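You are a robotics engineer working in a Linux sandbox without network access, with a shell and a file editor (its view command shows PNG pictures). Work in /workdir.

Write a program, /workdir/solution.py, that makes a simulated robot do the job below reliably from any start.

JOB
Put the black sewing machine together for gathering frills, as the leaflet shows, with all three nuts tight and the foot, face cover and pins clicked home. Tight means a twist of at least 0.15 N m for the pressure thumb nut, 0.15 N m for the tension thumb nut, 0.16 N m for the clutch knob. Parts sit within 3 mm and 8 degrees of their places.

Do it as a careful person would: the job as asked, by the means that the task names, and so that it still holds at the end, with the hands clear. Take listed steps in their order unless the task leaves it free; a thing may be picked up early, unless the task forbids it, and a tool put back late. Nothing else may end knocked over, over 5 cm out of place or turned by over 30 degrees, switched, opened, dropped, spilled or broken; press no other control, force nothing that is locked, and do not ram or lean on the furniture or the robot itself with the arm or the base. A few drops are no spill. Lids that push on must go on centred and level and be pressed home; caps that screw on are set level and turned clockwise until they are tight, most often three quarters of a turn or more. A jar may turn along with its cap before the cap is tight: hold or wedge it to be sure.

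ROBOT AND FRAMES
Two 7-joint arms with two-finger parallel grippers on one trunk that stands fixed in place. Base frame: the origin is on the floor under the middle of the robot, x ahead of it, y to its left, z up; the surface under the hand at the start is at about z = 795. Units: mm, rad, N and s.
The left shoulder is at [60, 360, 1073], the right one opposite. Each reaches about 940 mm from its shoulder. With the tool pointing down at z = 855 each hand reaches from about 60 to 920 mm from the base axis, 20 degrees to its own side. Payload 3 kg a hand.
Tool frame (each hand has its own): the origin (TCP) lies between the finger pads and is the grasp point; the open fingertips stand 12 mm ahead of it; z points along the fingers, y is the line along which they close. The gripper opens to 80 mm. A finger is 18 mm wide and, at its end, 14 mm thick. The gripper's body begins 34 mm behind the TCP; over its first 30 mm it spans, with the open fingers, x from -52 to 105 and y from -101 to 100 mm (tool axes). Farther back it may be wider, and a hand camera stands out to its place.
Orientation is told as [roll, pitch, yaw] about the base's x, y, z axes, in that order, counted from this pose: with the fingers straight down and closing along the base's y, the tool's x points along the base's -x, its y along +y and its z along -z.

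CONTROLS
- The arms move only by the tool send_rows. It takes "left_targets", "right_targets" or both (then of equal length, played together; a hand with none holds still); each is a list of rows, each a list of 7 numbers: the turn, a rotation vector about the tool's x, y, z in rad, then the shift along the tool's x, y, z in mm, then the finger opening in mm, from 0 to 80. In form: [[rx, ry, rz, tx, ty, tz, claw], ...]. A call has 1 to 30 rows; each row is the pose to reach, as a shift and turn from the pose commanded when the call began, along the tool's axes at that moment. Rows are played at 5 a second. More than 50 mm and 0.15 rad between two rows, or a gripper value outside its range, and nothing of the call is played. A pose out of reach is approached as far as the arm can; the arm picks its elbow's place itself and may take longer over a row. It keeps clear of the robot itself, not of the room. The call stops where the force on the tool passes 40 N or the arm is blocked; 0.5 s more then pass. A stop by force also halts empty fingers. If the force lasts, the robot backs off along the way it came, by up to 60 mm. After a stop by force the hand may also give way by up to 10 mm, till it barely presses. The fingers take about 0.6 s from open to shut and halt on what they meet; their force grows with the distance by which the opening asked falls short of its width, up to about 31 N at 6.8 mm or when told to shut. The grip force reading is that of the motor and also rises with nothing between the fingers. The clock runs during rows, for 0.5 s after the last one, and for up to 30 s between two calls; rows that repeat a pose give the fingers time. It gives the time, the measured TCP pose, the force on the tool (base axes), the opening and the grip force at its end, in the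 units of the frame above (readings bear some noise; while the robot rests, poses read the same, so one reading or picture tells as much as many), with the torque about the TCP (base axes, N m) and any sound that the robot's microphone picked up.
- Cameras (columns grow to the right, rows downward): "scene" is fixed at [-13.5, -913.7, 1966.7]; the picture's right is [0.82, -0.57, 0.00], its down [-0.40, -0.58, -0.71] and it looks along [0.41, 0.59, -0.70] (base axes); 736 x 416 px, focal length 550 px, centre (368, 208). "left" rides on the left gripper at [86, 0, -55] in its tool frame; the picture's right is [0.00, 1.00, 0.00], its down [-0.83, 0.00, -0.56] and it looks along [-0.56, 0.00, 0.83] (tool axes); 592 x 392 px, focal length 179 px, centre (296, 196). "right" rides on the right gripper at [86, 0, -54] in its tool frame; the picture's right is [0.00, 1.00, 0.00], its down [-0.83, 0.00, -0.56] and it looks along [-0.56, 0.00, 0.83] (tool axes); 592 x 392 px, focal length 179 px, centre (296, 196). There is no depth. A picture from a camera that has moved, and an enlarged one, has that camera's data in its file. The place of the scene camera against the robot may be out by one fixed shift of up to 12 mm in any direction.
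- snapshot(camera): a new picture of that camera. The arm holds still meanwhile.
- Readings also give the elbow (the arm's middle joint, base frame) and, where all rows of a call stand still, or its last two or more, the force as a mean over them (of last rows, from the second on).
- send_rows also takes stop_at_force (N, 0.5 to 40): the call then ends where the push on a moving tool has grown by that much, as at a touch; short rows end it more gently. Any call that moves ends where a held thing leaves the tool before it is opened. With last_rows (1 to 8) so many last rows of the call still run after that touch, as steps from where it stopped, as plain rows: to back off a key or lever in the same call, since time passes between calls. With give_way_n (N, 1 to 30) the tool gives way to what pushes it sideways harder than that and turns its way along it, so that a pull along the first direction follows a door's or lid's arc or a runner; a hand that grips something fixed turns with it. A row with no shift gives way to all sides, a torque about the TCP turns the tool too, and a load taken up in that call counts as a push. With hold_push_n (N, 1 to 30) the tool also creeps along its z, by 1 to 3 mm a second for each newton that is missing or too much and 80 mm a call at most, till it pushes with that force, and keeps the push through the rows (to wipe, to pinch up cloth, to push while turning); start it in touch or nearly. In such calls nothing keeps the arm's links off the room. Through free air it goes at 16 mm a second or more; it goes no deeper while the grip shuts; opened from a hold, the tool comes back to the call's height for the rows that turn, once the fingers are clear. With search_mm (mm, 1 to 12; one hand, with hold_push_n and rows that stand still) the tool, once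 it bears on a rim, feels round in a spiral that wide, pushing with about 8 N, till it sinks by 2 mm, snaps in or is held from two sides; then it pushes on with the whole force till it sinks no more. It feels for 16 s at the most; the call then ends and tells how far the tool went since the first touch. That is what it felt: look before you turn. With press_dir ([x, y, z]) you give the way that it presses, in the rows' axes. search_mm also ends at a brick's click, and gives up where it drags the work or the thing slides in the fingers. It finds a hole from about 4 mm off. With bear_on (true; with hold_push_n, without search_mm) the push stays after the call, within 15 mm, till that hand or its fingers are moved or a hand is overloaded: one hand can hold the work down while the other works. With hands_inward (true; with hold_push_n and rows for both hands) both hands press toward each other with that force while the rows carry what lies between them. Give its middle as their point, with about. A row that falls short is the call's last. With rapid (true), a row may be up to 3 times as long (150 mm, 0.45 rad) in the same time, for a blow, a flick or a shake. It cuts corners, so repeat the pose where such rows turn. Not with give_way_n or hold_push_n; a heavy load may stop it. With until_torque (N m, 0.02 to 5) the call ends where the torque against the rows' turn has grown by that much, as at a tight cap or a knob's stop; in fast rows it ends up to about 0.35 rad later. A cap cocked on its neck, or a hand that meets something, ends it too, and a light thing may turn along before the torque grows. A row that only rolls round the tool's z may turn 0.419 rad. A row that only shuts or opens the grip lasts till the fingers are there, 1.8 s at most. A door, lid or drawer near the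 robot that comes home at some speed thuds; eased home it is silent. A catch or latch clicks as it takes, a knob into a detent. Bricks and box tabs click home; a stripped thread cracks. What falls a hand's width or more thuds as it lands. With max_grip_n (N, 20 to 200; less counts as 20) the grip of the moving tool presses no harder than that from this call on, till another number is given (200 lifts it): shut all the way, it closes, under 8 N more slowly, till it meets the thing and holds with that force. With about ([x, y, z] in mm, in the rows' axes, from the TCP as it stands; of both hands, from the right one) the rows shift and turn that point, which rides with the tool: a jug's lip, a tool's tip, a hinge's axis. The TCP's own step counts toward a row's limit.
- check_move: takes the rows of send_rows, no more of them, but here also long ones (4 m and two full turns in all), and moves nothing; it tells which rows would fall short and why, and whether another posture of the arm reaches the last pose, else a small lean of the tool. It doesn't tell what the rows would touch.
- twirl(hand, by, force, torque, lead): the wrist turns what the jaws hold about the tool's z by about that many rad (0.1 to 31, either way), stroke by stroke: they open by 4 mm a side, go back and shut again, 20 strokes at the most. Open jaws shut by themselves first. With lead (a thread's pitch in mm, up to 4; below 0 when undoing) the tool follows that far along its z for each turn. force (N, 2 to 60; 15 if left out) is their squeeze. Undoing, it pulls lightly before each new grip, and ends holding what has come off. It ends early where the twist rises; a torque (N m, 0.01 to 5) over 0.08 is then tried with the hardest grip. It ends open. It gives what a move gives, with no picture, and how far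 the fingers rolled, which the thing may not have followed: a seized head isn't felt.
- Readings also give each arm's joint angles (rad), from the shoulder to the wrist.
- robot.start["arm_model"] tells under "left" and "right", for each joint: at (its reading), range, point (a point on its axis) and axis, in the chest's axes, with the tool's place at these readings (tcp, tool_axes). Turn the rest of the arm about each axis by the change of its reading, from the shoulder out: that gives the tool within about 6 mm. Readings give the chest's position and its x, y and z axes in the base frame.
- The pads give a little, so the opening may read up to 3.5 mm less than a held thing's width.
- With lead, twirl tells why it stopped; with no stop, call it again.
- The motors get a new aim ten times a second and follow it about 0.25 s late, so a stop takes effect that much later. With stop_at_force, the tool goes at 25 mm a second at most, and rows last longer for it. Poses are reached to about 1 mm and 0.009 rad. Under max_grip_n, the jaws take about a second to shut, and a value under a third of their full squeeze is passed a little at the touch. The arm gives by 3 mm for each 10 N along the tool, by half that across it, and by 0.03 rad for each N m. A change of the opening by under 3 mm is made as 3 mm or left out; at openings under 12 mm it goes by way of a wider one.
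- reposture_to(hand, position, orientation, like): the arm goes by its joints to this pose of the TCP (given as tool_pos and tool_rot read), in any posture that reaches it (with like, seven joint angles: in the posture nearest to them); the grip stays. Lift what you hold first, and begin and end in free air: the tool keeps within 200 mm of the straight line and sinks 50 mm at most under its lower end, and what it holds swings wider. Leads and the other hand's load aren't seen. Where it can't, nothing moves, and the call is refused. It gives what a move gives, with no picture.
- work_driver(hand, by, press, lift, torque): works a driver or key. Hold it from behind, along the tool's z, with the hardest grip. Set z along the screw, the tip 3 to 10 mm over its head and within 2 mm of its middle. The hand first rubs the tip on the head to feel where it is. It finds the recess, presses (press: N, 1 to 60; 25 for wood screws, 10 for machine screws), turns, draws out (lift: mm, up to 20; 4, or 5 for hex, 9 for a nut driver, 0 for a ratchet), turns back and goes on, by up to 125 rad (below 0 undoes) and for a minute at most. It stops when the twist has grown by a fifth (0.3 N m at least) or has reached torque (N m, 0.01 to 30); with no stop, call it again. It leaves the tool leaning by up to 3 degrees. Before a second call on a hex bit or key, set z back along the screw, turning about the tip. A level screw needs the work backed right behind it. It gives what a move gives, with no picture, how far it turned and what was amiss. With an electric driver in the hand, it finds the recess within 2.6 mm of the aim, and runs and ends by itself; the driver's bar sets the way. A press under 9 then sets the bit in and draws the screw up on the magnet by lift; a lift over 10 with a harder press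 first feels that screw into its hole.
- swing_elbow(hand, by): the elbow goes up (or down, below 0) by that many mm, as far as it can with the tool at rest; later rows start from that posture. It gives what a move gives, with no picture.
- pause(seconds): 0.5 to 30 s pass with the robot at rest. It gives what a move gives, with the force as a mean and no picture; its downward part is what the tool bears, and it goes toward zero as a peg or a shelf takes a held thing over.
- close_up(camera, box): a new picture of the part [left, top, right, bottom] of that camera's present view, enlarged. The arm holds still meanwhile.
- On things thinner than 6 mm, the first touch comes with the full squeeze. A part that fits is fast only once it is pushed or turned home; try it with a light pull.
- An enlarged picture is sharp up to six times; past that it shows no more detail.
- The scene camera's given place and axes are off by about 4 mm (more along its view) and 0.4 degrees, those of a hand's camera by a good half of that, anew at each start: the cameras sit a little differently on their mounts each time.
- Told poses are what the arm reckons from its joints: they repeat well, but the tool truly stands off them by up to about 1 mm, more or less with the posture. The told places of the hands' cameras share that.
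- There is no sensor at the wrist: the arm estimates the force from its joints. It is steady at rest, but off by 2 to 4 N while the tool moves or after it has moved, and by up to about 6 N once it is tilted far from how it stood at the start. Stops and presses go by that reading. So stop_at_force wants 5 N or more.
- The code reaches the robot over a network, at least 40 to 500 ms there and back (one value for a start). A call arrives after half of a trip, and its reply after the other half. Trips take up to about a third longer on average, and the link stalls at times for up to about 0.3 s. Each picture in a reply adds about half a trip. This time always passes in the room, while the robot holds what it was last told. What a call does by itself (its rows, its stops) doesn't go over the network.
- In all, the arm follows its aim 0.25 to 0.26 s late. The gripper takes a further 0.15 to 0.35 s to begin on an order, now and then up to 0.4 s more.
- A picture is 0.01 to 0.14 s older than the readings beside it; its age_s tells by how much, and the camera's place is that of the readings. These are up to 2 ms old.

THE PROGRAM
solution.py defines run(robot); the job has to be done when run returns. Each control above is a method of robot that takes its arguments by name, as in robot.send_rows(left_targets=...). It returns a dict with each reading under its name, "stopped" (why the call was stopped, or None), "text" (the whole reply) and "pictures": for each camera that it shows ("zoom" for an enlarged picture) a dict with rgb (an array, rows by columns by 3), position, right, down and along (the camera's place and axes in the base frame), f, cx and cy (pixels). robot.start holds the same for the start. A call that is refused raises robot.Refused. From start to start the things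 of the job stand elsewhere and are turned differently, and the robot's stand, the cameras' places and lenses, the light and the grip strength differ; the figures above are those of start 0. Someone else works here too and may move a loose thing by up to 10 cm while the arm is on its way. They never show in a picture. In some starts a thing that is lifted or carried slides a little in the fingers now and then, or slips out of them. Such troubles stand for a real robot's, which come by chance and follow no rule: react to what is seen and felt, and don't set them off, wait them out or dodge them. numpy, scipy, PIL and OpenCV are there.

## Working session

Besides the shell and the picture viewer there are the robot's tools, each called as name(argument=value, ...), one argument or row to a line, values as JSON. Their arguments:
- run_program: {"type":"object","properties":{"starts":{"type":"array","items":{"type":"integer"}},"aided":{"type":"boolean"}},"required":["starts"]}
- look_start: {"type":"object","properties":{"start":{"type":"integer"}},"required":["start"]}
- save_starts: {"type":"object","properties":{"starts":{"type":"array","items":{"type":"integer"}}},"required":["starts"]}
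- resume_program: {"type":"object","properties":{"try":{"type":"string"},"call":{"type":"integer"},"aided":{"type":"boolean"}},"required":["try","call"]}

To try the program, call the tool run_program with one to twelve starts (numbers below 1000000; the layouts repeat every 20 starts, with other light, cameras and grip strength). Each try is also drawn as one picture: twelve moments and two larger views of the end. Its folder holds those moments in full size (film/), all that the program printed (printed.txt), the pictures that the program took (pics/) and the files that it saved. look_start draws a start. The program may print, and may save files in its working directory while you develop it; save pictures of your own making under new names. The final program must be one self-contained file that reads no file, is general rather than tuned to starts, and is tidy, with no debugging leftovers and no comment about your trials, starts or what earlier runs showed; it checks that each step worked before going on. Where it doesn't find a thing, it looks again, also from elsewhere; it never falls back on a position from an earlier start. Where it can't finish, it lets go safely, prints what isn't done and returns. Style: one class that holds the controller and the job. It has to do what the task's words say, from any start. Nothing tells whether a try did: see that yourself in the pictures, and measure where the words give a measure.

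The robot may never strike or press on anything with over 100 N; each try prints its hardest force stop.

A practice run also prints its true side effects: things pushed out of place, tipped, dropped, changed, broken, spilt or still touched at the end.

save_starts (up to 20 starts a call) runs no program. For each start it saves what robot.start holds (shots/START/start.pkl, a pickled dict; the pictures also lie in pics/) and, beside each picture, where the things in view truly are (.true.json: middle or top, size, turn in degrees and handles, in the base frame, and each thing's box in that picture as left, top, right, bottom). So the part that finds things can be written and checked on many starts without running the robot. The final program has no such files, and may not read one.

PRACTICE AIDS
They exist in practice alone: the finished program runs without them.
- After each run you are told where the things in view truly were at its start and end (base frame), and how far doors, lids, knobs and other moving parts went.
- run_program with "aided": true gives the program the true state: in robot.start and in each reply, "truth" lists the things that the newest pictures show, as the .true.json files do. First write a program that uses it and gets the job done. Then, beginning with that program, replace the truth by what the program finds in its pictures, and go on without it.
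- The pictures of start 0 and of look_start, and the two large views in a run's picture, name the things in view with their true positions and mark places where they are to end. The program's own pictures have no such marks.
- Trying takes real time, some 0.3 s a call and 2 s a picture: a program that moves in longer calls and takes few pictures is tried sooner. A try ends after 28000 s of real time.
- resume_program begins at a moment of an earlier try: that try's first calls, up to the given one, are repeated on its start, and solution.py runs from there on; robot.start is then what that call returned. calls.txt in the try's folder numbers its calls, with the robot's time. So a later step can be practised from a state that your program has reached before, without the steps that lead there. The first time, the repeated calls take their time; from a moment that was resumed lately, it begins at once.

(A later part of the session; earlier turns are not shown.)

```bash
cd /workdir; cat src/b_kinds.py src/b_steps.py src/c_motion.py
```

```text
# The kinds of parts, each in a frame under its middle (the foot's is under its shank, toes to -x).
# size: half length, half width, height. edges: what shows from above, the plainest first.
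# face: where its colour shows. period: the turn after which it looks the same, 0 if it is round.
KINDS = dict(
    case=dict(tip=2, size=(15.3, 15.3, 11), edges=[rim(14.9, 11), rim(11.4, 11)], face=rim(13.2, 11), colour="black"),
    bobbin=dict(tip=2, size=(10, 10, 11.5), edges=[rim(9.9, 11.3), rim(3.2, 11.3)], face=rim(6.5, 11.3), colour="steel"),
    plate=dict(tip=5.5, size=(33.5, 31.5, 14), edges=[oblong(33, 31, 3.5, 7), oblong(15, 3.4, 14, 7)],
               face=oblong(26, 24, 3.5, 10), colour="steel", period=180),
    foot=dict(tip=16, size=(24, 9, 32), face=np.vstack([oblong(2.5, 4.5, 32, 4), oblong(0.5, 6, 3, 4) - np.r_[12 * X, 0, 0, 0]]),
              edges=[outline([(-6, 8.7), (-23.6, 8.7), (-23.6, 3.2), (-15.8, 3.2), (-15.8, -3.2), (-23.6, -3.2),
                              (-23.6, -8.7), (-6, -8.7)], 3, 2.5), oblong(5.2, 7.1, 32, 2.5)],
              colour="steel", period=360),
    cover=dict(tip=8, size=(61, 22, 23), face=oblong(53, 16, 5.5, 12), colour="steel", period=180,
               edges=[oblong(60.8, 22, 5.5, 9), *(rim(3.2, 5.5, 6) + np.r_[x * X, 0, 0, 0] for x in (-45, 45))]),
    disc=dict(tip=0.5, size=(13, 13, 4), edges=[rim(13.2, 3), rim(4, 4)], face=rim(8.5, 4), colour="steel", tray=True),
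    short_spring=dict(tip=2, size=(8, 8, 12), edges=[rim(8.2, 11), rim(6.1, 11)], face=rim(7.2, 11.5), colour="brass"),
    tension_nut=dict(tip=2, size=(13, 13, 13), edges=[rim(12.7, 13), rim(4.3, 13)], face=rim(8.5, 13), colour="brass"),
    long_spring=dict(tip=5, size=(6.7, 6.7, 19), edges=[rim(6.8, 18.3), rim(5.2, 18.3)], face=rim(6, 18.7), colour="steel"),
    pressure_nut=dict(tip=3, size=(12, 12, 16), edges=[rim(11.8, 16), rim(4.2, 16)], face=rim(8, 16), colour="steel"),
    wheel=dict(tip=18.5, size=(65, 65, 27), edges=[rim(55.3, 27), rim(61.5, 27), rim(16.5, 27, 14), rim(8.6, 27, 14)],
               face=rim(58.4, 27), colour="steel"),
    washer=dict(tip=0.5, size=(15.5, 15.5, 4), edges=[rim(15.3, 4), rim(4.9, 4)], face=rim(10, 4), colour="brass", tray=True),
    knob=dict(tip=2, size=(22.3, 22.3, 17), edges=[rim(20.5, 14.2)], face=np.vstack([rim(17, 14), rim(2, 17)]), colour="steel"),
    pin=dict(tip=42, size=(3, 3, 60), edges=[rim(2.6, 60)], face=rim(1, 60), colour="steel", tray=True),
    felt=dict(tip=0.5, size=(14.3, 14.3, 4), edges=[rim(14.3, 4), rim(3.8, 4)], face=rim(9, 4), colour="red", tray=True),
    reel=dict(tip=24, size=(16, 16, 42), edges=[rim(16.1, 42), rim(3.8, 42)], face=rim(11, 42), colour="steel"))
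TRAY_HEIGHT = 16.2
LOOSE = [kind for kind in KINDS if kind != "pin"]
NAMES = {kind + number: kind for kind in KINDS
         for number in ((" 1", " 2") if kind in ("disc", "pin", "felt", "reel") else ("",))}

# The leaflet's steps. seat: the part's pose in the machine, which it enters along its own -z.
# rolls: how it may be turned there. grasps, width: how it is held. meets: how far before its seat
# it comes to the hole or stud. ends: how far before its seat it is let go, pressed or screwed.
FRONT, LEFT, RIGHT = turn(Y, -90), turn(X, -90) @ turn(Z, 90), turn(X, 90) @ turn(Z, 90)
ALL_ROUND = range(0, 360, 30)
TENSION_STUD, PRESSURE_STUD, SHAFT = shift(0, 72.3, 117.7) @ FRONT, shift(0, 74, 0), shift(0, 0, 147.2) @ RIGHT
SOCKETS = shift(0, -17, 0), shift(0, -83.5, 0)
STEPS = {
    "case": dict(seat=shift(0, 138, -19.8), rolls=(-135, -120), grasps=[grasp(7, 20)], width=30, meets=7, play=5),
    "bobbin": dict(seat=shift(0, 138, -18.3), rolls=(-100, -90), grasps=[grasp(8, 15)], width=19, meets=9.5, play=6),
    "plate": dict(seat=shift(0, 138.7, -4.3), rolls=(-90,), grasps=[grasp(7.5, 15)], width=7, meets=4.3),
    "foot": dict(seat=shift(2, 77.6, 0), rolls=(0,), width=13.5, meets=9,
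                 grasps=[shift(-12, 0, 22) @ turn(Y, -lean) @ DOWN for lean in (60, 58)]),
    "cover": dict(seat=shift(0, 93, 133) @ LEFT, rolls=(0, 180), width=17.5, meets=8, click=True,
                  grasps=[turn(Z, angle) @ grasp(8) for angle in range(0, 180, 30)]),
    "disc 1": dict(seat=TENSION_STUD @ shift(z=30.5), grasps=[grasp(-1)], width=25.5, meets=34),
    "disc 2": dict(seat=TENSION_STUD @ shift(z=34.5), grasps=[grasp(-1)], width=25.5, meets=30),
    "short_spring": dict(seat=TENSION_STUD @ shift(z=38.5), grasps=[grasp(2)], width=15.5, meets=26),
    "tension_nut": dict(seat=TENSION_STUD @ shift(z=50.5), grasps=[grasp(3)], width=25.7, meets=14, ends=6.5, screw=True),
    "long_spring": dict(seat=PRESSURE_STUD @ shift(z=203), grasps=[grasp(6)], width=13, meets=34),
    "pressure_nut": dict(seat=PRESSURE_STUD @ shift(z=222), grasps=[grasp(4)], width=23.5, meets=15, ends=7, screw=True),
    "wheel": dict(seat=SHAFT @ shift(z=185), grasps=[grasp(18.5)], width=33, meets=28),
    "washer": dict(seat=SHAFT @ shift(z=213), grasps=[grasp(0.5)], width=30.5, meets=19),
    "knob": dict(seat=SHAFT @ shift(z=217), grasps=[grasp(3)], width=41.5, meets=15, ends=8.4, screw=True),
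    "pin 1": dict(seat=SOCKETS[0] @ shift(z=183), grasps=[grasp(42)], width=5.2, meets=12, click=True),
    "pin 2": dict(seat=SOCKETS[1] @ shift(z=183), grasps=[grasp(42)], width=5.2, meets=12, click=True),
    "felt 1": dict(seat=SOCKETS[0] @ shift(z=195), grasps=[grasp(-1)], width=28, meets=48, ends=8),
    "felt 2": dict(seat=SOCKETS[1] @ shift(z=195), grasps=[grasp(-1)], width=28, meets=48, ends=8),
    "reel 1": dict(seat=SOCKETS[0] @ shift(z=199), grasps=[grasp(24)], width=30.5, meets=44),
    "reel 2": dict(seat=SOCKETS[1] @ shift(z=199), grasps=[grasp(24)], width=30.5, meets=44)}
HOVER = 80
# Where the foot can be stood on the bed to be taken anew from the front.
BED_SPOTS = [shift(-76, 172, 0) @ turn(Z, -10), shift(-78, -35, 0), shift(-74, 0, 0) @ turn(Z, 15),
             shift(-76, -20, 0) @ turn(Z, -15), shift(-76, 160, 0) @ turn(Z, -25)]


class SewingMachineJob:
    """The controller of both arms, their eyes, and the job."""

    def __init__(self, robot):
        self.robot = robot
        self.now = robot.start
        self.random = np.random.default_rng(0)
        self.arms = {hand: self.read_arm(hand) for hand in HANDS}
        self.claw = {hand: 80.0 for hand in HANDS}
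        self.load = {hand: np.zeros((0, 4)) for hand in HANDS}
        self.mount = {hand: np.eye(4) for hand in HANDS}
        self.bias = {hand: np.zeros(7) for hand in HANDS}
        self.lens = {hand: inv(self.tool(hand)) @ camera_pose(self.now["pictures"][hand]) for hand in HANDS}
        self.machine = None
        self.fixed = dict(stand=[box(*spans) for spans in STAND])
        self.parts = {}
        self.tray = None
        self.held = {}
        self.done = []
        self.heard = ""
        self.aim = {}
        self.trail = {hand: [] for hand in HANDS}

    # ---------------------------------------------------------------- kinematics

    def read_arm(self, hand):
        """The arm's joints, and balls that cover its links, in the posture of the start."""
        model, chest = self.now["arm_model"][hand], np.array(self.now["chest position"])
        point, axis = model["point"] + chest, unit(model["axis"])
        tool = shift(*(model["tcp"] + chest))
        tool[:3, :3] = Rotation.from_matrix(np.array(model["tool_axes"]).T).as_matrix()
        shoulder, upper, elbow, wrist = point[0], point[2], point[3], point[4]
        forearm = axis[4] * np.sign(axis[4] @ (wrist - elbow))
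        inner = axis[5] * (1 if hand == "right" else -1)
        balls = [(0, shoulder - Z * d, 70) for d in (90, 170, 250)]
        balls += [(2, shoulder + axis[1] * d, 62) for d in (-60, 60)]
        balls += [(2, shoulder + (upper - shoulder) * k, 60) for k in (0.3, 0.55, 0.8)]
        balls += [(3, elbow + axis[3] * d, 60) for d in (-55, 0, 55)]
        balls += [(4, wrist - forearm * d, 58) for d in (350, 280, 215)]
        balls += [(5, wrist - forearm * d + inner * 70, 36) for d in (160, 110, 60)]
        balls += [(5, wrist + inner * d, 50) for d in (0, 40, 75)]
        balls += [(6, apply(tool, (0, 0, z)), 47) for z in (-205, -240)]
        cross = np.array([np.cross(np.eye(3), a) for a in axis])
        link, middle, radius = map(np.array, zip(*balls))
        return dict(at=np.array(model["at"]), limits=np.array(model["range"]).T, point=point, axis=axis,
                    cross=cross, tool=tool, link=link, middle=middle, radius=radius)

    def links(self, hand, q):
        """For each of the postures q, how its eight links stand against the start."""
        arm = self.arms[hand]
        angle = (np.atleast_2d(q) - arm["at"])[..., None, None]
        rot = np.eye(3) + np.sin(angle) * arm["cross"] + (1 - np.cos(angle)) * (arm["cross"] @ arm["cross"])
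        links = np.tile(np.eye(4), (len(rot), 8, 1, 1))
        links[:, 1:, :3, :3] = rot
        links[:, 1:, :3, 3] = arm["point"] - (rot @ arm["point"][..., None])[..., 0]
        for i in range(2, 8):
            links[:, i] = links[:, i - 1] @ links[:, i]
        return links

    def solve(self, hand, pose, seeds, rounds=40):
        """Postures near the seeds that put the tool at the pose, and which of them truly do."""
        arm, q = self.arms[hand], np.array(seeds, float, ndmin=2)
        low, high = arm["limits"]
        for k in range(rounds):
            links = self.links(hand, q)
            tool = links[:, 7] @ arm["tool"]
            axis = (links[:, :7, :3, :3] @ arm["axis"][..., None])[..., 0]
            point = (links[:, :7, :3, :3] @ arm["point"][..., None])[..., 0] + links[:, :7, :3, 3]
            miss = np.c_[(pose[:3, 3] - tool[:, :3, 3]) / 300,
                         Rotation.from_matrix(pose[:3, :3] @ tool[:, :3, :3].mT).as_rotvec()]
            jacobian = np.concatenate([np.cross(axis, tool[:, None, :3, 3] - point) / 300, axis], 2).mT
            inverse = jacobian.mT @ np.linalg.inv(jacobian @ jacobian.mT + 1e-3 * np.eye(6))
            step = (inverse @ miss[..., None])[..., 0]
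            if k < rounds - 4:
                inward = 0.5 * (np.maximum(0, low + 0.45 - q) - np.maximum(0, q - high + 0.45))
                step += inward - (inverse @ jacobian @ inward[..., None])[..., 0]
            q = np.clip(q + step / np.maximum(1, np.abs(step).max(1, keepdims=True) / 0.5), low, high)
        return q, np.abs(miss).max(1) < 0.004

    def joints(self, hand):
        return np.array(self.now[hand + "_joint angles"])

    def screws(self, hand):
        """For each joint, the twist that the hand gets from a turn of it in the present posture."""
        arm, links = self.arms[hand], self.links(hand, self.joints(hand))[0, :7]
        axis = (links[:, :3, :3] @ arm["axis"][..., None])[..., 0]
        point = (links[:, :3, :3] @ arm["point"][..., None])[..., 0] + links[:, :3, 3]
        return np.c_[axis, np.cross(point, axis)]

    def slant(self, hand):
        """What turns a pose that the arm tells into the true one."""
        return twist(self.bias[hand] @ self.screws(hand))

    def told(self, hand):
        pose = shift(*self.now[hand + "_tool_pos"])
        pose[:3, :3] = Rotation.from_euler("xyz", self.now[hand + "_tool_rot"]).as_matrix()
        return pose @ DOWN

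    def tool(self, hand):
        return self.slant(hand) @ self.told(hand)

    # ---------------------------------------------------------------- keeping clear

    def obstacles(self, skip=()):
        boxes = [b for name, boxes in self.fixed.items() if name not in skip for b in boxes]
        return boxes + [self.part_box(part) for name, part in self.parts.items() if name not in skip]

    @staticmethod
    def part_box(part):
        x, y, z = KINDS[part["kind"]]["size"]
        return box((-x, 8 if part["kind"] == "foot" else x), (-y, y), (0, z), part["pose"])

    @staticmethod
    def box_gap(middles, radii, boxes):
        """The least gap between balls (posture, ball, 3) and boxes, for each posture."""
        gap = np.full(len(middles), np.inf)
        for pose, half in boxes:
            out = np.abs((middles - pose[:3, 3]) @ pose[:3, :3]) - half
            apart = np.sqrt((np.maximum(out, 0) ** 2).sum(2)) + np.minimum(out.max(2), 0)
            gap = np.minimum(gap, (apart - radii).min(1))
        return gap

    @staticmethod
    def ball_gap(middles, radii, others, other_radii):
        apart = np.linalg.norm(middles[:, :, None] - others[:, None], axis=3)
        return (apart - radii[:, None] - other_radii).min((1, 2))

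    def hand_balls(self, hand, tools, claw=None, fingers=True, load=True):
        """Middles (pose, ball, 3) and radii of the hand and its load at these tool poses."""
        finger = FINGER + (0, (self.claw[hand] if claw is None else claw) / 2, 0, 0)
        balls = np.vstack([HAND] + [finger, finger * (1, -1, 1, 1)] * fingers + [self.load[hand]] * (fingers and load))
        tools = np.reshape(tools, (-1, 4, 4))
        return balls[:, :3] @ tools[:, :3, :3].mT + tools[:, None, :3, 3], balls[:, 3]

    def arm_balls(self, hand, q):
        arm, links = self.arms[hand], self.links(hand, q)
        moved = links[:, arm["link"]]
        middles = (moved[..., :3, :3] @ arm["middle"][..., None])[..., 0] + moved[..., :3, 3]
        return middles, arm["radius"], links[:, 7] @ arm["tool"]

    def gap(self, hand, q, with_hand=True):
        """How far the arm is from the room, the other arm and itself, for each posture."""
        link = self.arms[hand]["link"]
        arm, radii, tools = self.arm_balls(hand, q)
        body, body_radii = self.hand_balls(hand, tools, fingers=with_hand)
        far, far_radii, far_tool = self.arm_balls(other(hand), self.joints(other(hand)) if with_hand else PARK)
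        far_body, far_body_radii = self.hand_balls(other(hand), far_tool)
        far, far_radii = np.hstack([far, far_body[:, ::3]]), np.r_[far_radii, far_body_radii[::3] + 15]
        outer = np.hstack([arm[:, link >= 5], body]), np.r_[radii[link >= 5], body_radii]
        fore = (link == 4) | (link == 5) & (radii < 40)
        gaps = [self.box_gap(arm[:, link > 2], radii[link > 2], self.obstacles()),
                self.ball_gap(*outer, arm[:, link <= 2], radii[link <= 2]),
                self.ball_gap(body[:, :len(HAND) - 2], body_radii[:len(HAND) - 2], arm[:, fore], radii[fore]),
                self.ball_gap(np.hstack([arm, body[:, ::3]]), np.r_[radii, body_radii[::3]], far, far_radii) - 25,
                self.box_gap(body, body_radii, self.obstacles() if with_hand else self.fixed["stand"])]
        return np.min(gaps, axis=0)

    def hand_gap(self, hand, way, claw=None, skip=()):
        """How close the hand comes to anything on its way; its fingers may touch the things to skip."""
        poses = way[:1] + [p for a, b in zip(way, way[1:]) for p in self.between(a, b, 15, 0.3)]
        fingers = self.box_gap(*self.hand_balls(hand, poses, claw, load=False), self.obstacles(skip))
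        return min(fingers.min(), self.box_gap(*self.hand_balls(hand, poses, fingers=False), self.obstacles()).min())

    # ---------------------------------------------------------------- planning

    def posture(self, hand, poses, wide=False):
        """The best posture at the first pose from which the arm can run through the others, and its cost."""
        low, high = self.arms[hand]["limits"]
        start = self.joints(hand)
        usual = np.array([0, 0, 0, 2.1, 0, 1.0, -0.8])
        seeds = usual + self.random.uniform(-1, 1, (32, 7)) * (1.8, 1.2, 1.8, 0.7, 2.4, 1.2, 2.6)
        if wide:
            seeds = np.vstack([seeds, self.random.uniform(low, high, (300, 7))])
        first, good = self.solve(hand, poses[0], np.vstack([start, seeds]))
        first = q = first[good]
        gap, room = np.full(len(q), np.inf), np.full(len(q), np.inf)
        for pose in [poses[0]] + [p for a, b in zip(poses, poses[1:]) for p in self.between(a, b, 60, 0.5)]:
            if len(q):
                q, good = self.solve(hand, pose, q, 7)
                gap = np.minimum(gap, np.where(good, self.gap(hand, q, with_hand=False), -np.inf))
                room = np.minimum(room, np.minimum(q - low, high - q).min(1))
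        cost = (0.25 * np.linalg.norm((first - start) * (1, 1, 1, 1, 0.7, 0.7, 0.4), axis=1)
                + 0.3 * np.linalg.norm((first - usual) * (0.8, 1, 0.8, 0, 0.8, 0, 0.2), axis=1)
                + np.maximum(0, 60 - gap) / 15 + 8 * np.maximum(0, 0.3 - room) + 1.5 * (first[:, 5] < 0.15))
        cost[(gap < 12) | (room < 0.06)] = np.inf
        return (first[cost.argmin()], cost.min()) if np.isfinite(cost).any() else (None, np.inf)

    def in_reach(self, hand, poses):
        """Whether the stretched arm is long enough for all these poses of the tool."""
        x, y, z = np.transpose([apply(inv(pose), self.arms[hand]["point"][0]) for pose in poses])
        return np.hypot(np.hypot(x, y) - 88, z + 210).max() < 716

    def choose(self, hand, ways, claw=None, skip=(), need=2.0):
        """Of several ways (lists of tool poses) the best one that is clear, as cost, way and first posture."""
        gaps = np.array([self.hand_gap(hand, way, claw, skip) if self.in_reach(hand, way) else -np.inf for way in ways])
        best = np.inf, None, None
        for wide in (False, True):
            for k in np.argsort(-gaps):
                tight = max(0, 20 - gaps[k]) / 6
                if gaps[k] >= need and tight + 1.2 < best[0]:
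                    q, cost = self.posture(hand, ways[k], wide)
                    if cost + tight < best[0]:
                        best = cost + tight, ways[k], q
            if best[0] < 6:
                break
        return best

    @staticmethod
    def between(a, b, step, angle):
        """Poses on the straight way from a to b, b included."""
        way = untwist(inv(a) @ b)
        count = int(max(1, np.ceil(np.linalg.norm(way[3:]) / step), np.ceil(np.linalg.norm(way[:3]) / angle)))
        return [a @ twist(way * k / count) for k in range(1, count + 1)]

    def route(self, hand, goal):
        """Postures that lead to the goal with straight runs of the joints clear of everything."""
        start = self.joints(hand)
        ends = self.gap(hand, [start, goal])

        def free(a, b):
            q = np.linspace(a, b, int(np.abs(b - a).max() / 0.04) + 2)
            need = [end - 3 + 50 * np.maximum(0, np.abs(q - at).max(1) - 0.1) for end, at in zip(ends, (start, goal))]
            need = np.minimum(20, np.min(need, axis=0))
            return all((self.gap(hand, q[k::4]) >= need[k::4]).all() for k in (2, 0, 1, 3) if len(q) > k)

        def raised(q):
            tool = self.links(hand, q)[0, 7] @ self.arms[hand]["tool"]
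            lifted, good = self.solve(hand, shift(z=max(0, 1130 - tool[2, 3])) @ tool, q, 15)
            return lifted[0] if good[0] else q

        def shortest(path):
            if len(path) < 3:
                return path
            far = next(k for k in range(len(path) - 1, 0, -1) if k == 1 or free(path[0], path[k]))
            return path[:1] + shortest(path[far:])

        if free(start, goal):
            return [start, goal]
        trees = [[[start]], [[goal]]]
        low, high = self.arms[hand]["limits"] + np.array([[0.1], [-0.1]])
        aims = [raised(start), raised(goal), raised((start + goal) / 2), PARK]
        first = aims + self.trail[hand][::-1] + aims
        for k in range(600):
            spread = min(1.2, 0.15 + k / 200)
            aim = first[k] if k < len(first) else np.clip(aims[k % 4] + self.random.normal(0, spread, 7), low, high)
            if self.gap(hand, aim)[0] < 20:
                continue
            joined = []
            for tree in trees:
                near = sorted(tree, key=lambda path: np.linalg.norm(path[-1] - aim))[:2]
                path = next((path for path in near if free(path[-1], aim)), None)
                if path:
                    tree.append(path + [aim])
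                    joined.append(tree[-1])
            if len(joined) == 2:
                return shortest(joined[0] + joined[1][-2::-1])
        return None

    # ---------------------------------------------------------------- moving

    def call(self, control, hand, **arguments):
        self.aim.pop(hand, None)
        if control != "send_rows":
            arguments["hand"] = hand
        self.now = getattr(self.robot, control)(**arguments)
        self.heard += str(self.now.get("heard", ""))
        return self.now

    def plain(self, hand, a, b):
        """Whether reposture_to will run the joints straight from a to b."""
        tools = self.links(hand, np.linspace(a, b, 9))[:, 7] @ self.arms[hand]["tool"]
        places = tools[:, :3, 3]
        upright = (tools[:, :3, :3] @ tools[0, 2, :3])[:, 2].min() > np.cos(np.radians(16))
        return (np.linalg.norm(places - np.linspace(places[0], places[-1], 9), axis=1).max() < 120
                and places[:, 2].min() > places[[0, -1], 2].min() - 30 and np.abs(b - a)[:6].max() < 1.6
                and (upright or not len(self.load[hand])))

    def travel(self, hand, goal):
        """Takes the arm to the posture through free air, with the other arm out of the way."""
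        if goal is not PARK:
            self.park(other(hand))
        path = self.route(hand, goal)
        if path is None:
            return False
        self.trail[hand] = [] if goal is PARK else (self.trail[hand] + path)[-12:]
        for a, b in zip(path, path[1:]):
            while np.abs(b - a).max() > 1e-6:
                a = next(q for k in 0.85 ** np.arange(40) if self.plain(hand, a, q := a + (b - a) * k))
                pose = self.links(hand, a)[0, 7] @ self.arms[hand]["tool"]
                try:
                    self.call("reposture_to", hand, position=pose[:3, 3].tolist(),
                              orientation=roll_pitch_yaw(pose @ DOWN), like=a.tolist())
                except self.robot.Refused:
                    self.move(hand, self.slant(hand) @ pose)
                if self.now["stopped"]:
                    raise RuntimeError(f"the {hand} arm was stopped on its way")
                self.aim[hand] = pose
        return True

    def park(self, hand):
        if np.abs(self.joints(hand) - PARK).max() > 0.3 and not self.travel(hand, PARK):
            raise RuntimeError(f"the {hand} arm has no free way back")

    def play(self, hand, rows, **options):
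        """Sends rows (turn and shift) and keeps track of the pose that the arm is told to hold."""
        here = self.aim.get(hand, self.told(hand))
        targets = [[*map(float, row), self.claw[hand]] for row in rows]
        stopped = self.call("send_rows", hand, **{hand + "_targets": targets}, **options)["stopped"]
        way = np.array(rows[-1], float)
        if stopped and "row's line" in stopped and way[3:].any():
            way *= (inv(here) @ self.told(hand))[:3, 3] @ way[3:] / (way[3:] @ way[3:])
        elif stopped or "hold_push_n" in options:
            return not stopped
        self.aim[hand] = here @ twist(way)
        return not stopped

    def move(self, hand, pose, step=30, **options):
        """Moves the tool straight to the pose; tells whether it got there without a stop."""
        here = self.aim.get(hand, self.told(hand))
        rows = [untwist(inv(here) @ p) for p in self.between(here, inv(self.slant(hand)) @ pose, step, 0.12)]
        return self.play(hand, rows[:30], **options) and (len(rows) <= 30 or self.move(hand, pose, step, **options))

    def grip(self, hand, claw, **options):
        self.claw[hand] = float(claw)
        self.play(hand, np.zeros((2, 6)), **options)
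        return self.now[hand + "_opening"]
```

```bash
cd /workdir; cat src/d_eyes.py src/e_parts.py
```

```text
    # ---------------------------------------------------------------- seeing

    def shoot(self, hand, point, span):
        """An enlarged picture that is so many mm high round the point."""
        whole = self.robot.start["pictures"][hand]
        middle = np.array([whole["cx"], whole["cy"]])
        local = apply(inv(self.eye(hand)), point)
        half = middle * np.clip(whole["f"] * span / 2 / local[2] / middle[1], 1 / 6, 1)
        centre = np.clip(middle + whole["f"] * local[:2] / local[2], half, 2 * middle - half)
        zoom = self.robot.close_up(camera=hand, box=[*map(float, centre - half), *map(float, centre + half)])
        zoom = zoom["pictures"]["zoom"]
        view = dict(hand=hand, rgb=np.asarray(zoom["rgb"], np.float32), told=camera_pose(zoom), f=zoom["f"],
                    screws=self.screws(hand), centre=np.array([zoom["cx"], zoom["cy"]]) - 0.5)
        return self.corrected(view)

    def corrected(self, view):
        hand = view["hand"]
        return dict(view, pose=twist(self.bias[hand] @ view["screws"]) @ view["told"] @ self.mount[hand])

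    def eye(self, hand):
        return self.tool(hand) @ self.lens[hand] @ self.mount[hand]

    def face(self, hand, point, offsets, rolls=range(0, 360, 45)):
        """Brings the camera to the first of these offsets from the point that it can take, looking at it."""
        for offset in offsets:
            along = -unit(offset)
            right = unit(np.cross(along, X + Z))
            camera = shift(*np.add(point, offset))
            camera[:3, :3] = np.c_[right, np.cross(along, right), along]
            ways = [[camera @ turn(Z, roll) @ turn(X, -15) @ inv(self.lens[hand])] for roll in rolls]
            cost, _, q = self.choose(hand, ways, need=20)
            if cost < 8 and self.travel(hand, q):
                return True
        return False

    @staticmethod
    def gilding(points, middles):
        """1 where these points of the bed lie on one of the diamonds, else 0."""
        x, y = np.moveaxis(np.abs(points[..., None, :2] - middles[:, :2]), -1, 0)
        return ((np.abs(x + y - 5.1) < 1.7) | (np.hypot(x, y - 8.1) < 1.6)).any(-1).astype(np.float32)

    def match_bed(self, views):
        """The machine's pose that best fits the black bed's front edge and its diamonds, and the score."""
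        origin = shift(-80, 0, 0)
        points = plane(origin, (40, 210), 2)
        off_bed = (points[..., 0] < -89) | (np.abs(points[..., 1]) > 180)
        pattern = cv2.GaussianBlur(0.6 * off_bed + 1.5 * self.gilding(points, DIAMONDS), (0, 0), 0.8)
        best = 0, None
        for yaw in range(-10, 11):
            frame = shift(460, 150, BED_HEIGHT) @ turn(Z, yaw)
            points = plane(frame, (260, 620), 2)
            seen = np.fmax.reduce([yellowness(sample(view, points)) for view in views])
            seen = np.nan_to_num(seen, nan=np.nanmean(seen) / 2)
            match = cv2.matchTemplate(seen, pattern.astype(np.float32), cv2.TM_CCOEFF_NORMED)
            if match.max() > best[0]:
                corner = np.unravel_index(match.argmax(), match.shape)
                frame[:3, 3] = points[tuple(np.add(corner, np.array(pattern.shape) // 2))]
                best = match.max(), frame @ inv(origin)
        return best

    def find_diamonds(self, view):
        """The diamonds that the view shows, as their places on the bed and their pixels."""
        middle = shift(0, 48, 0)
        rows = cv2.GaussianBlur(self.gilding(plane(middle, (80, 140), 1), DIAMONDS), (0, 0), 1)
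        seen = np.nan_to_num(np.clip(yellowness(sample(view, plane(self.machine @ middle, (104, 164), 1))), 0, 80))
        match = cv2.matchTemplate(seen - cv2.blur(seen, (15, 15)), rows, cv2.TM_CCORR)
        match *= 1 - (plane(np.eye(4), (24, 24), 1) ** 2).sum(-1) / 1000
        bed = self.machine @ shift(*np.subtract(np.unravel_index(match.argmax(), match.shape), 24))
        mark = cv2.GaussianBlur(self.gilding(plane(np.eye(4), (8, 8), 1 / 3), np.zeros((1, 3))), (0, 0), 1.5)
        found = []
        for diamond in DIAMONDS:
            seen = yellowness(sample(view, plane(bed @ shift(*diamond), (14, 14), 1 / 3)))
            if not seen.std() > 4:
                continue
            match = cv2.matchTemplate(seen, mark, cv2.TM_CCOEFF_NORMED)
            i, j = np.unravel_index(match.argmax(), match.shape)
            if match[i, j] > 0.78 and 0 < min(i, j) and max(i, j) < len(match) - 1:
                peak = [k + (a - c) / (2 * (a - 2 * b + c)) for k, (a, b, c) in
                        ((i, match[i - 1:i + 2, j]), (j, match[i, j - 1:j + 2]))]
                offset = np.r_[(np.array(peak) - len(match) // 2) / 3, 0]
                found.append([*diamond, *project(view, apply(bed, diamond + offset))])
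        return np.array(found)

    def adjust(self, sightings):
        """Fits the machine's pose, the cameras' seats and the joints' zeros to the diamonds seen.

        Gives how far each sighting then misses.
        """
        guess = self.machine
        spread = np.tile(np.repeat([0.004, 2.0, 0.0012], (3, 3, 7)), 2)

        def misses(x):
            self.machine = guess @ twist([0, 0, *x[:4]])
            for hand, own in zip(HANDS, x[4:].reshape(2, 13)):
                self.mount[hand], self.bias[hand] = twist(own[:6]), own[6:]
            out = []
            for view, found in sightings:
                view, points = self.corrected(view), apply(self.machine, found[:, :3])
                out.append((project(view, points) - found[:, 3:]) * apply(inv(view["pose"]), points)[:, 2:] / view["f"])
            return out

        def weighted(x):
            return np.concatenate([x[4:] / spread, [(guess[2, 3] + x[3] - BED_HEIGHT) / 2]]
                                  + [miss.ravel() / 0.06 / np.sqrt(len(miss)) for miss in misses(x)])

        fit = least_squares(weighted, np.zeros(30), loss="soft_l1", x_scale="jac")
        return np.array([np.median(np.linalg.norm(miss, axis=1)) for miss in misses(fit.x)])

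    def find_machine(self):
        """Finds the machine roughly, from high above."""
        self.fixed["unknown"] = [box((200, 1500), (-1500, 1500), (0, 1045))]
        views = []
        for x, y in ((480, -30), (480, 330), (400, 150), (600, 450), (600, 150), (600, -150)):
            hand = HANDS[y < 200]
            if self.face(hand, (x, y, BED_HEIGHT), [(-40, 0, 520), (-120, 0, 480)]):
                views.append(self.shoot(hand, (x, y, BED_HEIGHT), 560))
            if len(views) > 1:
                score, self.machine = self.match_bed(views)
                if score > 0.5:
                    break
        else:
            raise RuntimeError("the machine was not found")
        del self.fixed["unknown"]
        self.fixed["leaflet"] = [box((70, 460), (-690, -70), (TABLE, 210), self.machine)]
        self.set_furniture()

    def set_furniture(self):
        self.fixed["machine"] = [box(*spans, self.machine) for spans in MACHINE]
        self.fixed["room"] = [box(*spans, self.machine) for spans in ROOM]

    def calibrate(self):
        """Looks at the bed's diamonds from many sides with each hand, and fits machine and hands to them."""
        sightings = []
        for hand, side in (("left", 1), ("right", -1)):
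            looks = [((-30, 0, 250), (0, 180)), ((-70, 30 * side, 250), (90, -90)), ((-130, 0, 270), (180, 135, 225)),
                     ((-170, 0, 150), range(0, 360, 45)), ((-70, 170 * side, 160), range(0, 360, 45)),
                     ((70, 150, 280) if side > 0 else (60, -40, 370), (0, 90, 180, 270))]
            for offset, rolls in looks:
                point = apply(self.machine, (-71 + 50 * (offset[0] > 0), 48, 0))
                if self.face(hand, point, [offset, np.multiply(offset, 1.3)], rolls):
                    first = all(view["hand"] != hand for view, _ in sightings)
                    view = self.shoot(hand, point, 280 if first else 190)
                    found = self.find_diamonds(view)
                    if len(found) > 4:
                        sightings.append((view, found))
                        misses = self.adjust(sightings)
                        if misses.max() > 1.5:
                            sightings.pop(misses.argmax())
        if len(sightings) < 3:
            raise RuntimeError("the machine's bed is not seen well enough")
        self.adjust(sightings)
        self.doubt = {hand: max(0, 4 - sum(view["hand"] == hand for view, _ in sightings)) for hand in HANDS}
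        self.set_furniture()

    def find_leaflet(self):
        """Finds the leaflet, which stands in the arms' way, by its white margin."""
        point = apply(self.machine, (200, -420, 40))
        if self.face("right", point, [(-260, 0, 430), (-330, 0, 400), (-330, 120, 400)]):
            score, pose = self.match_leaflet([self.shoot("right", point, 700)])
            if score > 0.3:
                self.fixed["leaflet"] = [box((0, 40), (-216, 216), (0, 308), pose @ LEAFLET_SLOPE),
                                         box((130, 300), (-216, 216), (0, 200), pose)]

    def match_leaflet(self, views):
        edges = outline([(305, -213), (0, -213), (0, 213), (305, 213), (305, -213)], 0, 30)
        inside, outside = (apply(LEAFLET_SLOPE @ turn(Y, -90), edges[:, :3] + k * edges[:, 3:]) for k in (4, -8))
        papers = [self.tint(cv2.blur(view["rgb"], (3, 3)), "steel") * np.minimum(1, view["rgb"][..., 1] / 120)
                  for view in views]
        pose = self.machine @ shift(190, -390, TABLE)
        for step in (6, 1.5):
            places = plane(pose, (25 * step, 30 * step), step).reshape(-1, 1, 3)
            tries = []
            for yaw in np.arange(-20, 21) * step / 3:
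                spin = pose[:3, :3] @ turn(Z, yaw)[:3, :3]
                score = sum(np.nan_to_num(sample(view, places + inside @ spin.T, paper)
                                          - sample(view, places + outside @ spin.T, paper)).mean(1)
                            for view, paper in zip(views, papers))
                tries.append((score.max(), score.argmax(), yaw))
            score, place, yaw = max(tries)
            pose = pose @ turn(Z, yaw)
            pose[:3, 3] = places[place, 0]
        return score, pose

    @staticmethod
    def blotch(view, pose):
        """How many mm a pixel of the view covers at the pose."""
        return np.linalg.norm(pose[:3, 3] - view["pose"][:3, 3]) / view["f"]

    def scan(self, view, kind, frame, half):
        """The places within so far of the frame's origin where the view looks most like a part of this kind."""
        model = KINDS[kind]
        level, reach = model["edges"][0][0, 2], np.hypot(*model["size"][:2])
        edges = np.vstack([e for e in model["edges"] if abs(e[0, 2] - level) < 2])
        step = max(0.5, 0.9 * self.blotch(view, frame), reach / 60)
        points = plane(frame @ shift(z=level), np.add(half, reach + step), step)
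        seen = sample(view, points)
        gx, gy = (np.nan_to_num(cv2.Sobel(vivid(seen), cv2.CV_32F, *d)) for d in ((0, 1), (1, 0)))
        field = ((gx + 1j * gy) ** 2).sum(2) / ((gx ** 2 + gy ** 2).sum(2) + 25)
        tint = np.nan_to_num(self.tint(seen, model["colour"])).astype(np.float32)
        border = round(reach / step) + 1
        rows, columns = np.array(tint.shape) - 2 * border

        def moved(image, point):
            i, j = np.round(point[:2] / step).astype(int) + border
            return image[i:i + rows, j:j + columns]

        period = model.get("period", 0)
        angles = np.arange(0, period or 1, min(10, 150 * step / reach) if period else 1)
        best, best_yaw = np.zeros((rows, columns), np.float32), np.zeros((rows, columns))
        for yaw in angles:
            spin = turn(Z, yaw)
            across = apply(spin, edges[:, 3:]) @ (1, -1j, 0)
            score = sum(moved(field, p) * np.complex64(n * n) for p, n in zip(apply(spin, edges[:, :3]), across)).real
            face = apply(spin, model["face"][::2, :3])
            score *= (0.3 + 0.7 * sum(moved(tint, p) for p in face) / len(face)) / len(edges)
            best_yaw[score > best] = yaw
            best = np.maximum(best, score)
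        peaks = np.argwhere((best == ndimage.maximum_filter(best, int(20 / step))) & (best > 0.15))
        peaks = sorted(map(tuple, peaks), key=lambda peak: -best[peak])
        return [(best[peak], frame @ shift(*(np.array(peak) - (rows // 2, columns // 2)) * step) @ turn(Z, best_yaw[peak]))
                for peak in peaks[:6]]

    @staticmethod
    def tint(rgb, colour):
        """From 0 to 1, how well these pixels fit the colour."""
        red, green, blue = np.moveaxis(rgb + 8, -1, 0)
        grey = np.clip((blue / red - 0.62) / 0.16, 0, 1)
        if colour == "brass":
            yellow = np.clip((green - blue) / red / 0.15 - 1.6, 0, 1) * np.clip((green / red - 0.62) / 0.1, 0, 1)
            return np.maximum(yellow, np.clip((green - 230) / 20, 0, 1))
        if colour == "red":
            return np.clip((0.68 - green / red) / 0.08, 0, 1) * np.clip((blue / green - 0.75) / 0.1, 0, 1)
        return grey * np.clip((200 - green) / 40, 0, 1) if colour == "black" else grey

    def contrasts(self, view, edges, poses):
        """The change of colour across and along each of the edge points, for each of the poses."""
        poses, reach = np.reshape(poses, (-1, 4, 4)), max(0.3, self.blotch(view, np.reshape(poses, (-1, 4, 4))[0]))
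        out = []
        for way in (edges[:, 3:], np.cross(Z, edges[:, 3:])):
            a, b = (vivid(sample(view, (edges[:, :3] + side * way) @ poses[:, :3, :3].mT + poses[:, None, :3, 3]))
                    for side in (-reach, reach))
            out.append(np.nan_to_num(((a - b) ** 2).sum(2)))
        return out

    def settle(self, view, kind, pose, freedoms=None):
        """The pose nearby at which the part's edges fit the view best, and how well, from 0 to 1."""
        model = KINDS[kind]
        edges, swing = np.vstack(model["edges"]), 1 / max(model["size"][:2])
        if freedoms is None:
            freedoms = [np.r_[0, 0, 0, X], np.r_[0, 0, 0, Y]] + [np.r_[swing * Z, 0, 0, 0]] * ("period" in model)
        steps = np.stack(np.meshgrid(*[(0, -1, 1, -2, 2)] * len(freedoms)), -1).reshape(-1, len(freedoms)) @ freedoms
        for size in np.array([1, 1, 0.5, 0.25, 0.1]) * max(0.4, self.blotch(view, pose)):
            poses = pose @ np.array([twist(step * size) for step in steps])
            across, along = self.contrasts(view, edges, poses)
            pose = poses[(across ** 0.25 - 0.5 * along ** 0.25).sum(1).argmax()]
        across, along = self.contrasts(view, edges, pose)
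        tint = np.nan_to_num(self.tint(sample(view, apply(pose, model["face"][None, :, :3])), model["colour"]))
        return ((across - along) / (across + along + 1.2)).mean() * (0.3 + 0.7 * tint.mean()), pose

    def ground(self, kind, point, bed=True):
        """The frame under the point in which a part of this kind would stand."""
        x, y, _ = apply(inv(self.machine), point)
        on_tray = self.tray is None or (np.abs(apply(inv(self.tray), point)[:2]) < (95, 57)).all()
        if bed and abs(x) < 89 and abs(y) < 180:
            return self.machine @ shift(x, y, 0)
        return self.machine @ shift(x, y, TABLE + TRAY_HEIGHT * (on_tray and "tray" in KINDS[kind]))

    def in_sight(self, view, pose):
        """Whether the place is on the table, with nothing fixed between it and the camera."""
        x, y, _ = apply(inv(self.machine), pose[:3, 3])
        ray = np.linspace(pose[:3, 3] + 8 * Z, view["pose"][:3, 3], 60)
        return -262 < x and y > -690 and self.box_gap(ray[None], 0, self.obstacles([*self.parts, "tray"]))[0] > 0

    def identify(self, view, point):
        """The part that the view shows at the point."""
        found = [dict(score=0)]
        for kind in LOOSE:
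            for _, pose in self.scan(view, kind, self.ground(kind, point, False), (14, 14))[:1]:
                score, pose = self.settle(view, kind, pose)
                found.append(dict(kind=kind, pose=pose, score=score))
        return max(found, key=lambda part: part["score"] * (1.5 if part.get("kind") == "wheel" else 1))

    def known(self, point):
        """The name of the part that is known to stand at the point."""
        return next((name for name, part in self.parts.items()
                     if self.box_gap(np.r_[point[:2], part["pose"][2, 3] + 1][None, None], 0, [self.part_box(part)]) < 3), None)

    def note(self, part):
        """Enters a sighting, unless there are better ones of its place or of its kind."""
        rival = self.known(part["pose"][:3, 3])
        if rival and self.parts[rival]["score"] > part["score"] - 0.3 * (self.parts[rival]["kind"] == "wheel"):
            return
        self.parts.pop(rival, None)
        names = [name for name in NAMES if NAMES[name] == part["kind"] and name not in self.done]
        name = min(names, key=lambda name: self.parts[name]["score"] if name in self.parts else 0, default=None)
        if name and (name not in self.parts or self.parts[name]["score"] < part["score"]):
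            self.parts[name] = part

    def look_over(self, hand, point, height=430):
        """Looks down on the table round the point, and closely at all that may be a part."""
        toward = unit(np.r_[self.arms[hand]["point"][0, :2] - point[:2], 0])
        if not self.face(hand, point, [height * Z + toward * d for d in (0, 50, 100, 150)]):
            return
        view, zooms, seen = self.shoot(hand, point, height), [], []
        hints = [(score + (kind == "wheel" and score > 0.4), pose) for kind in LOOSE
                 for score, pose in self.scan(view, kind, self.ground(kind, point, False), (0.7 * height,) * 2)
                 if score > 0.3 and self.in_sight(view, pose)]
        for _, pose in sorted(hints, key=lambda hint: -hint[0]):
            place, name = pose[:3, 3], self.known(pose[:3, 3])
            if name and self.parts[name]["score"] > 0.6 or any(np.linalg.norm(place - p) < 18 for p in seen):
                continue
            seen.append(place)
            zoom = next((z for z in zooms if (np.abs(project(z, place) - z["rgb"].shape[1::-1] * np.array(0.5)) < 90).all()), None)
            zooms.append(zoom or self.shoot(hand, place, 170))
            part = self.identify(zooms[-1], place)
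            if part["score"] > 0.42 and self.in_sight(view, part["pose"]):
                self.note(part)

    def survey(self):
        for k, (hand, x, y) in enumerate(SURVEY + SECOND_SURVEY):
            if k < len(SURVEY) or any(name not in self.parts for name in NAMES if NAMES[name] != "pin"):
                self.look_over(hand, apply(self.machine, (x, y, TABLE)))
        self.place_tray()

    def place_tray(self):
        """Places the tray, and the pins that stand in it, by the felts and the washer."""
        if not all(name in self.parts for name in ("felt 1", "felt 2")):
            return
        a, b = (self.parts[name]["pose"][:3, 3] for name in ("felt 1", "felt 2"))
        if abs(np.linalg.norm(a - b) - 55) > 4:
            return
        ahead = self.parts["washer"]["pose"][:3, 3] - a if self.tray is None and "washer" in self.parts else None
        ahead = -Y if ahead is None and self.tray is None else self.tray[:3, 0] if ahead is None else ahead
        x, y, _ = (a - b) * np.sign((a - b) @ ahead)
        self.tray = shift(*(a + b) / 2) @ turn(Z, np.degrees(np.arctan2(y, x))) @ shift(37.5, -30, 0)
        self.fixed["tray"] = [box((-95, 95), (-57, 57), (-TRAY_HEIGHT, -6), self.tray)]
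        for name, x in (("pin 1", 35), ("pin 2", 71)):
            if name not in self.done:
                self.parts[name] = dict(kind="pin", pose=self.tray @ shift(x, 30, 0), score=1)
```

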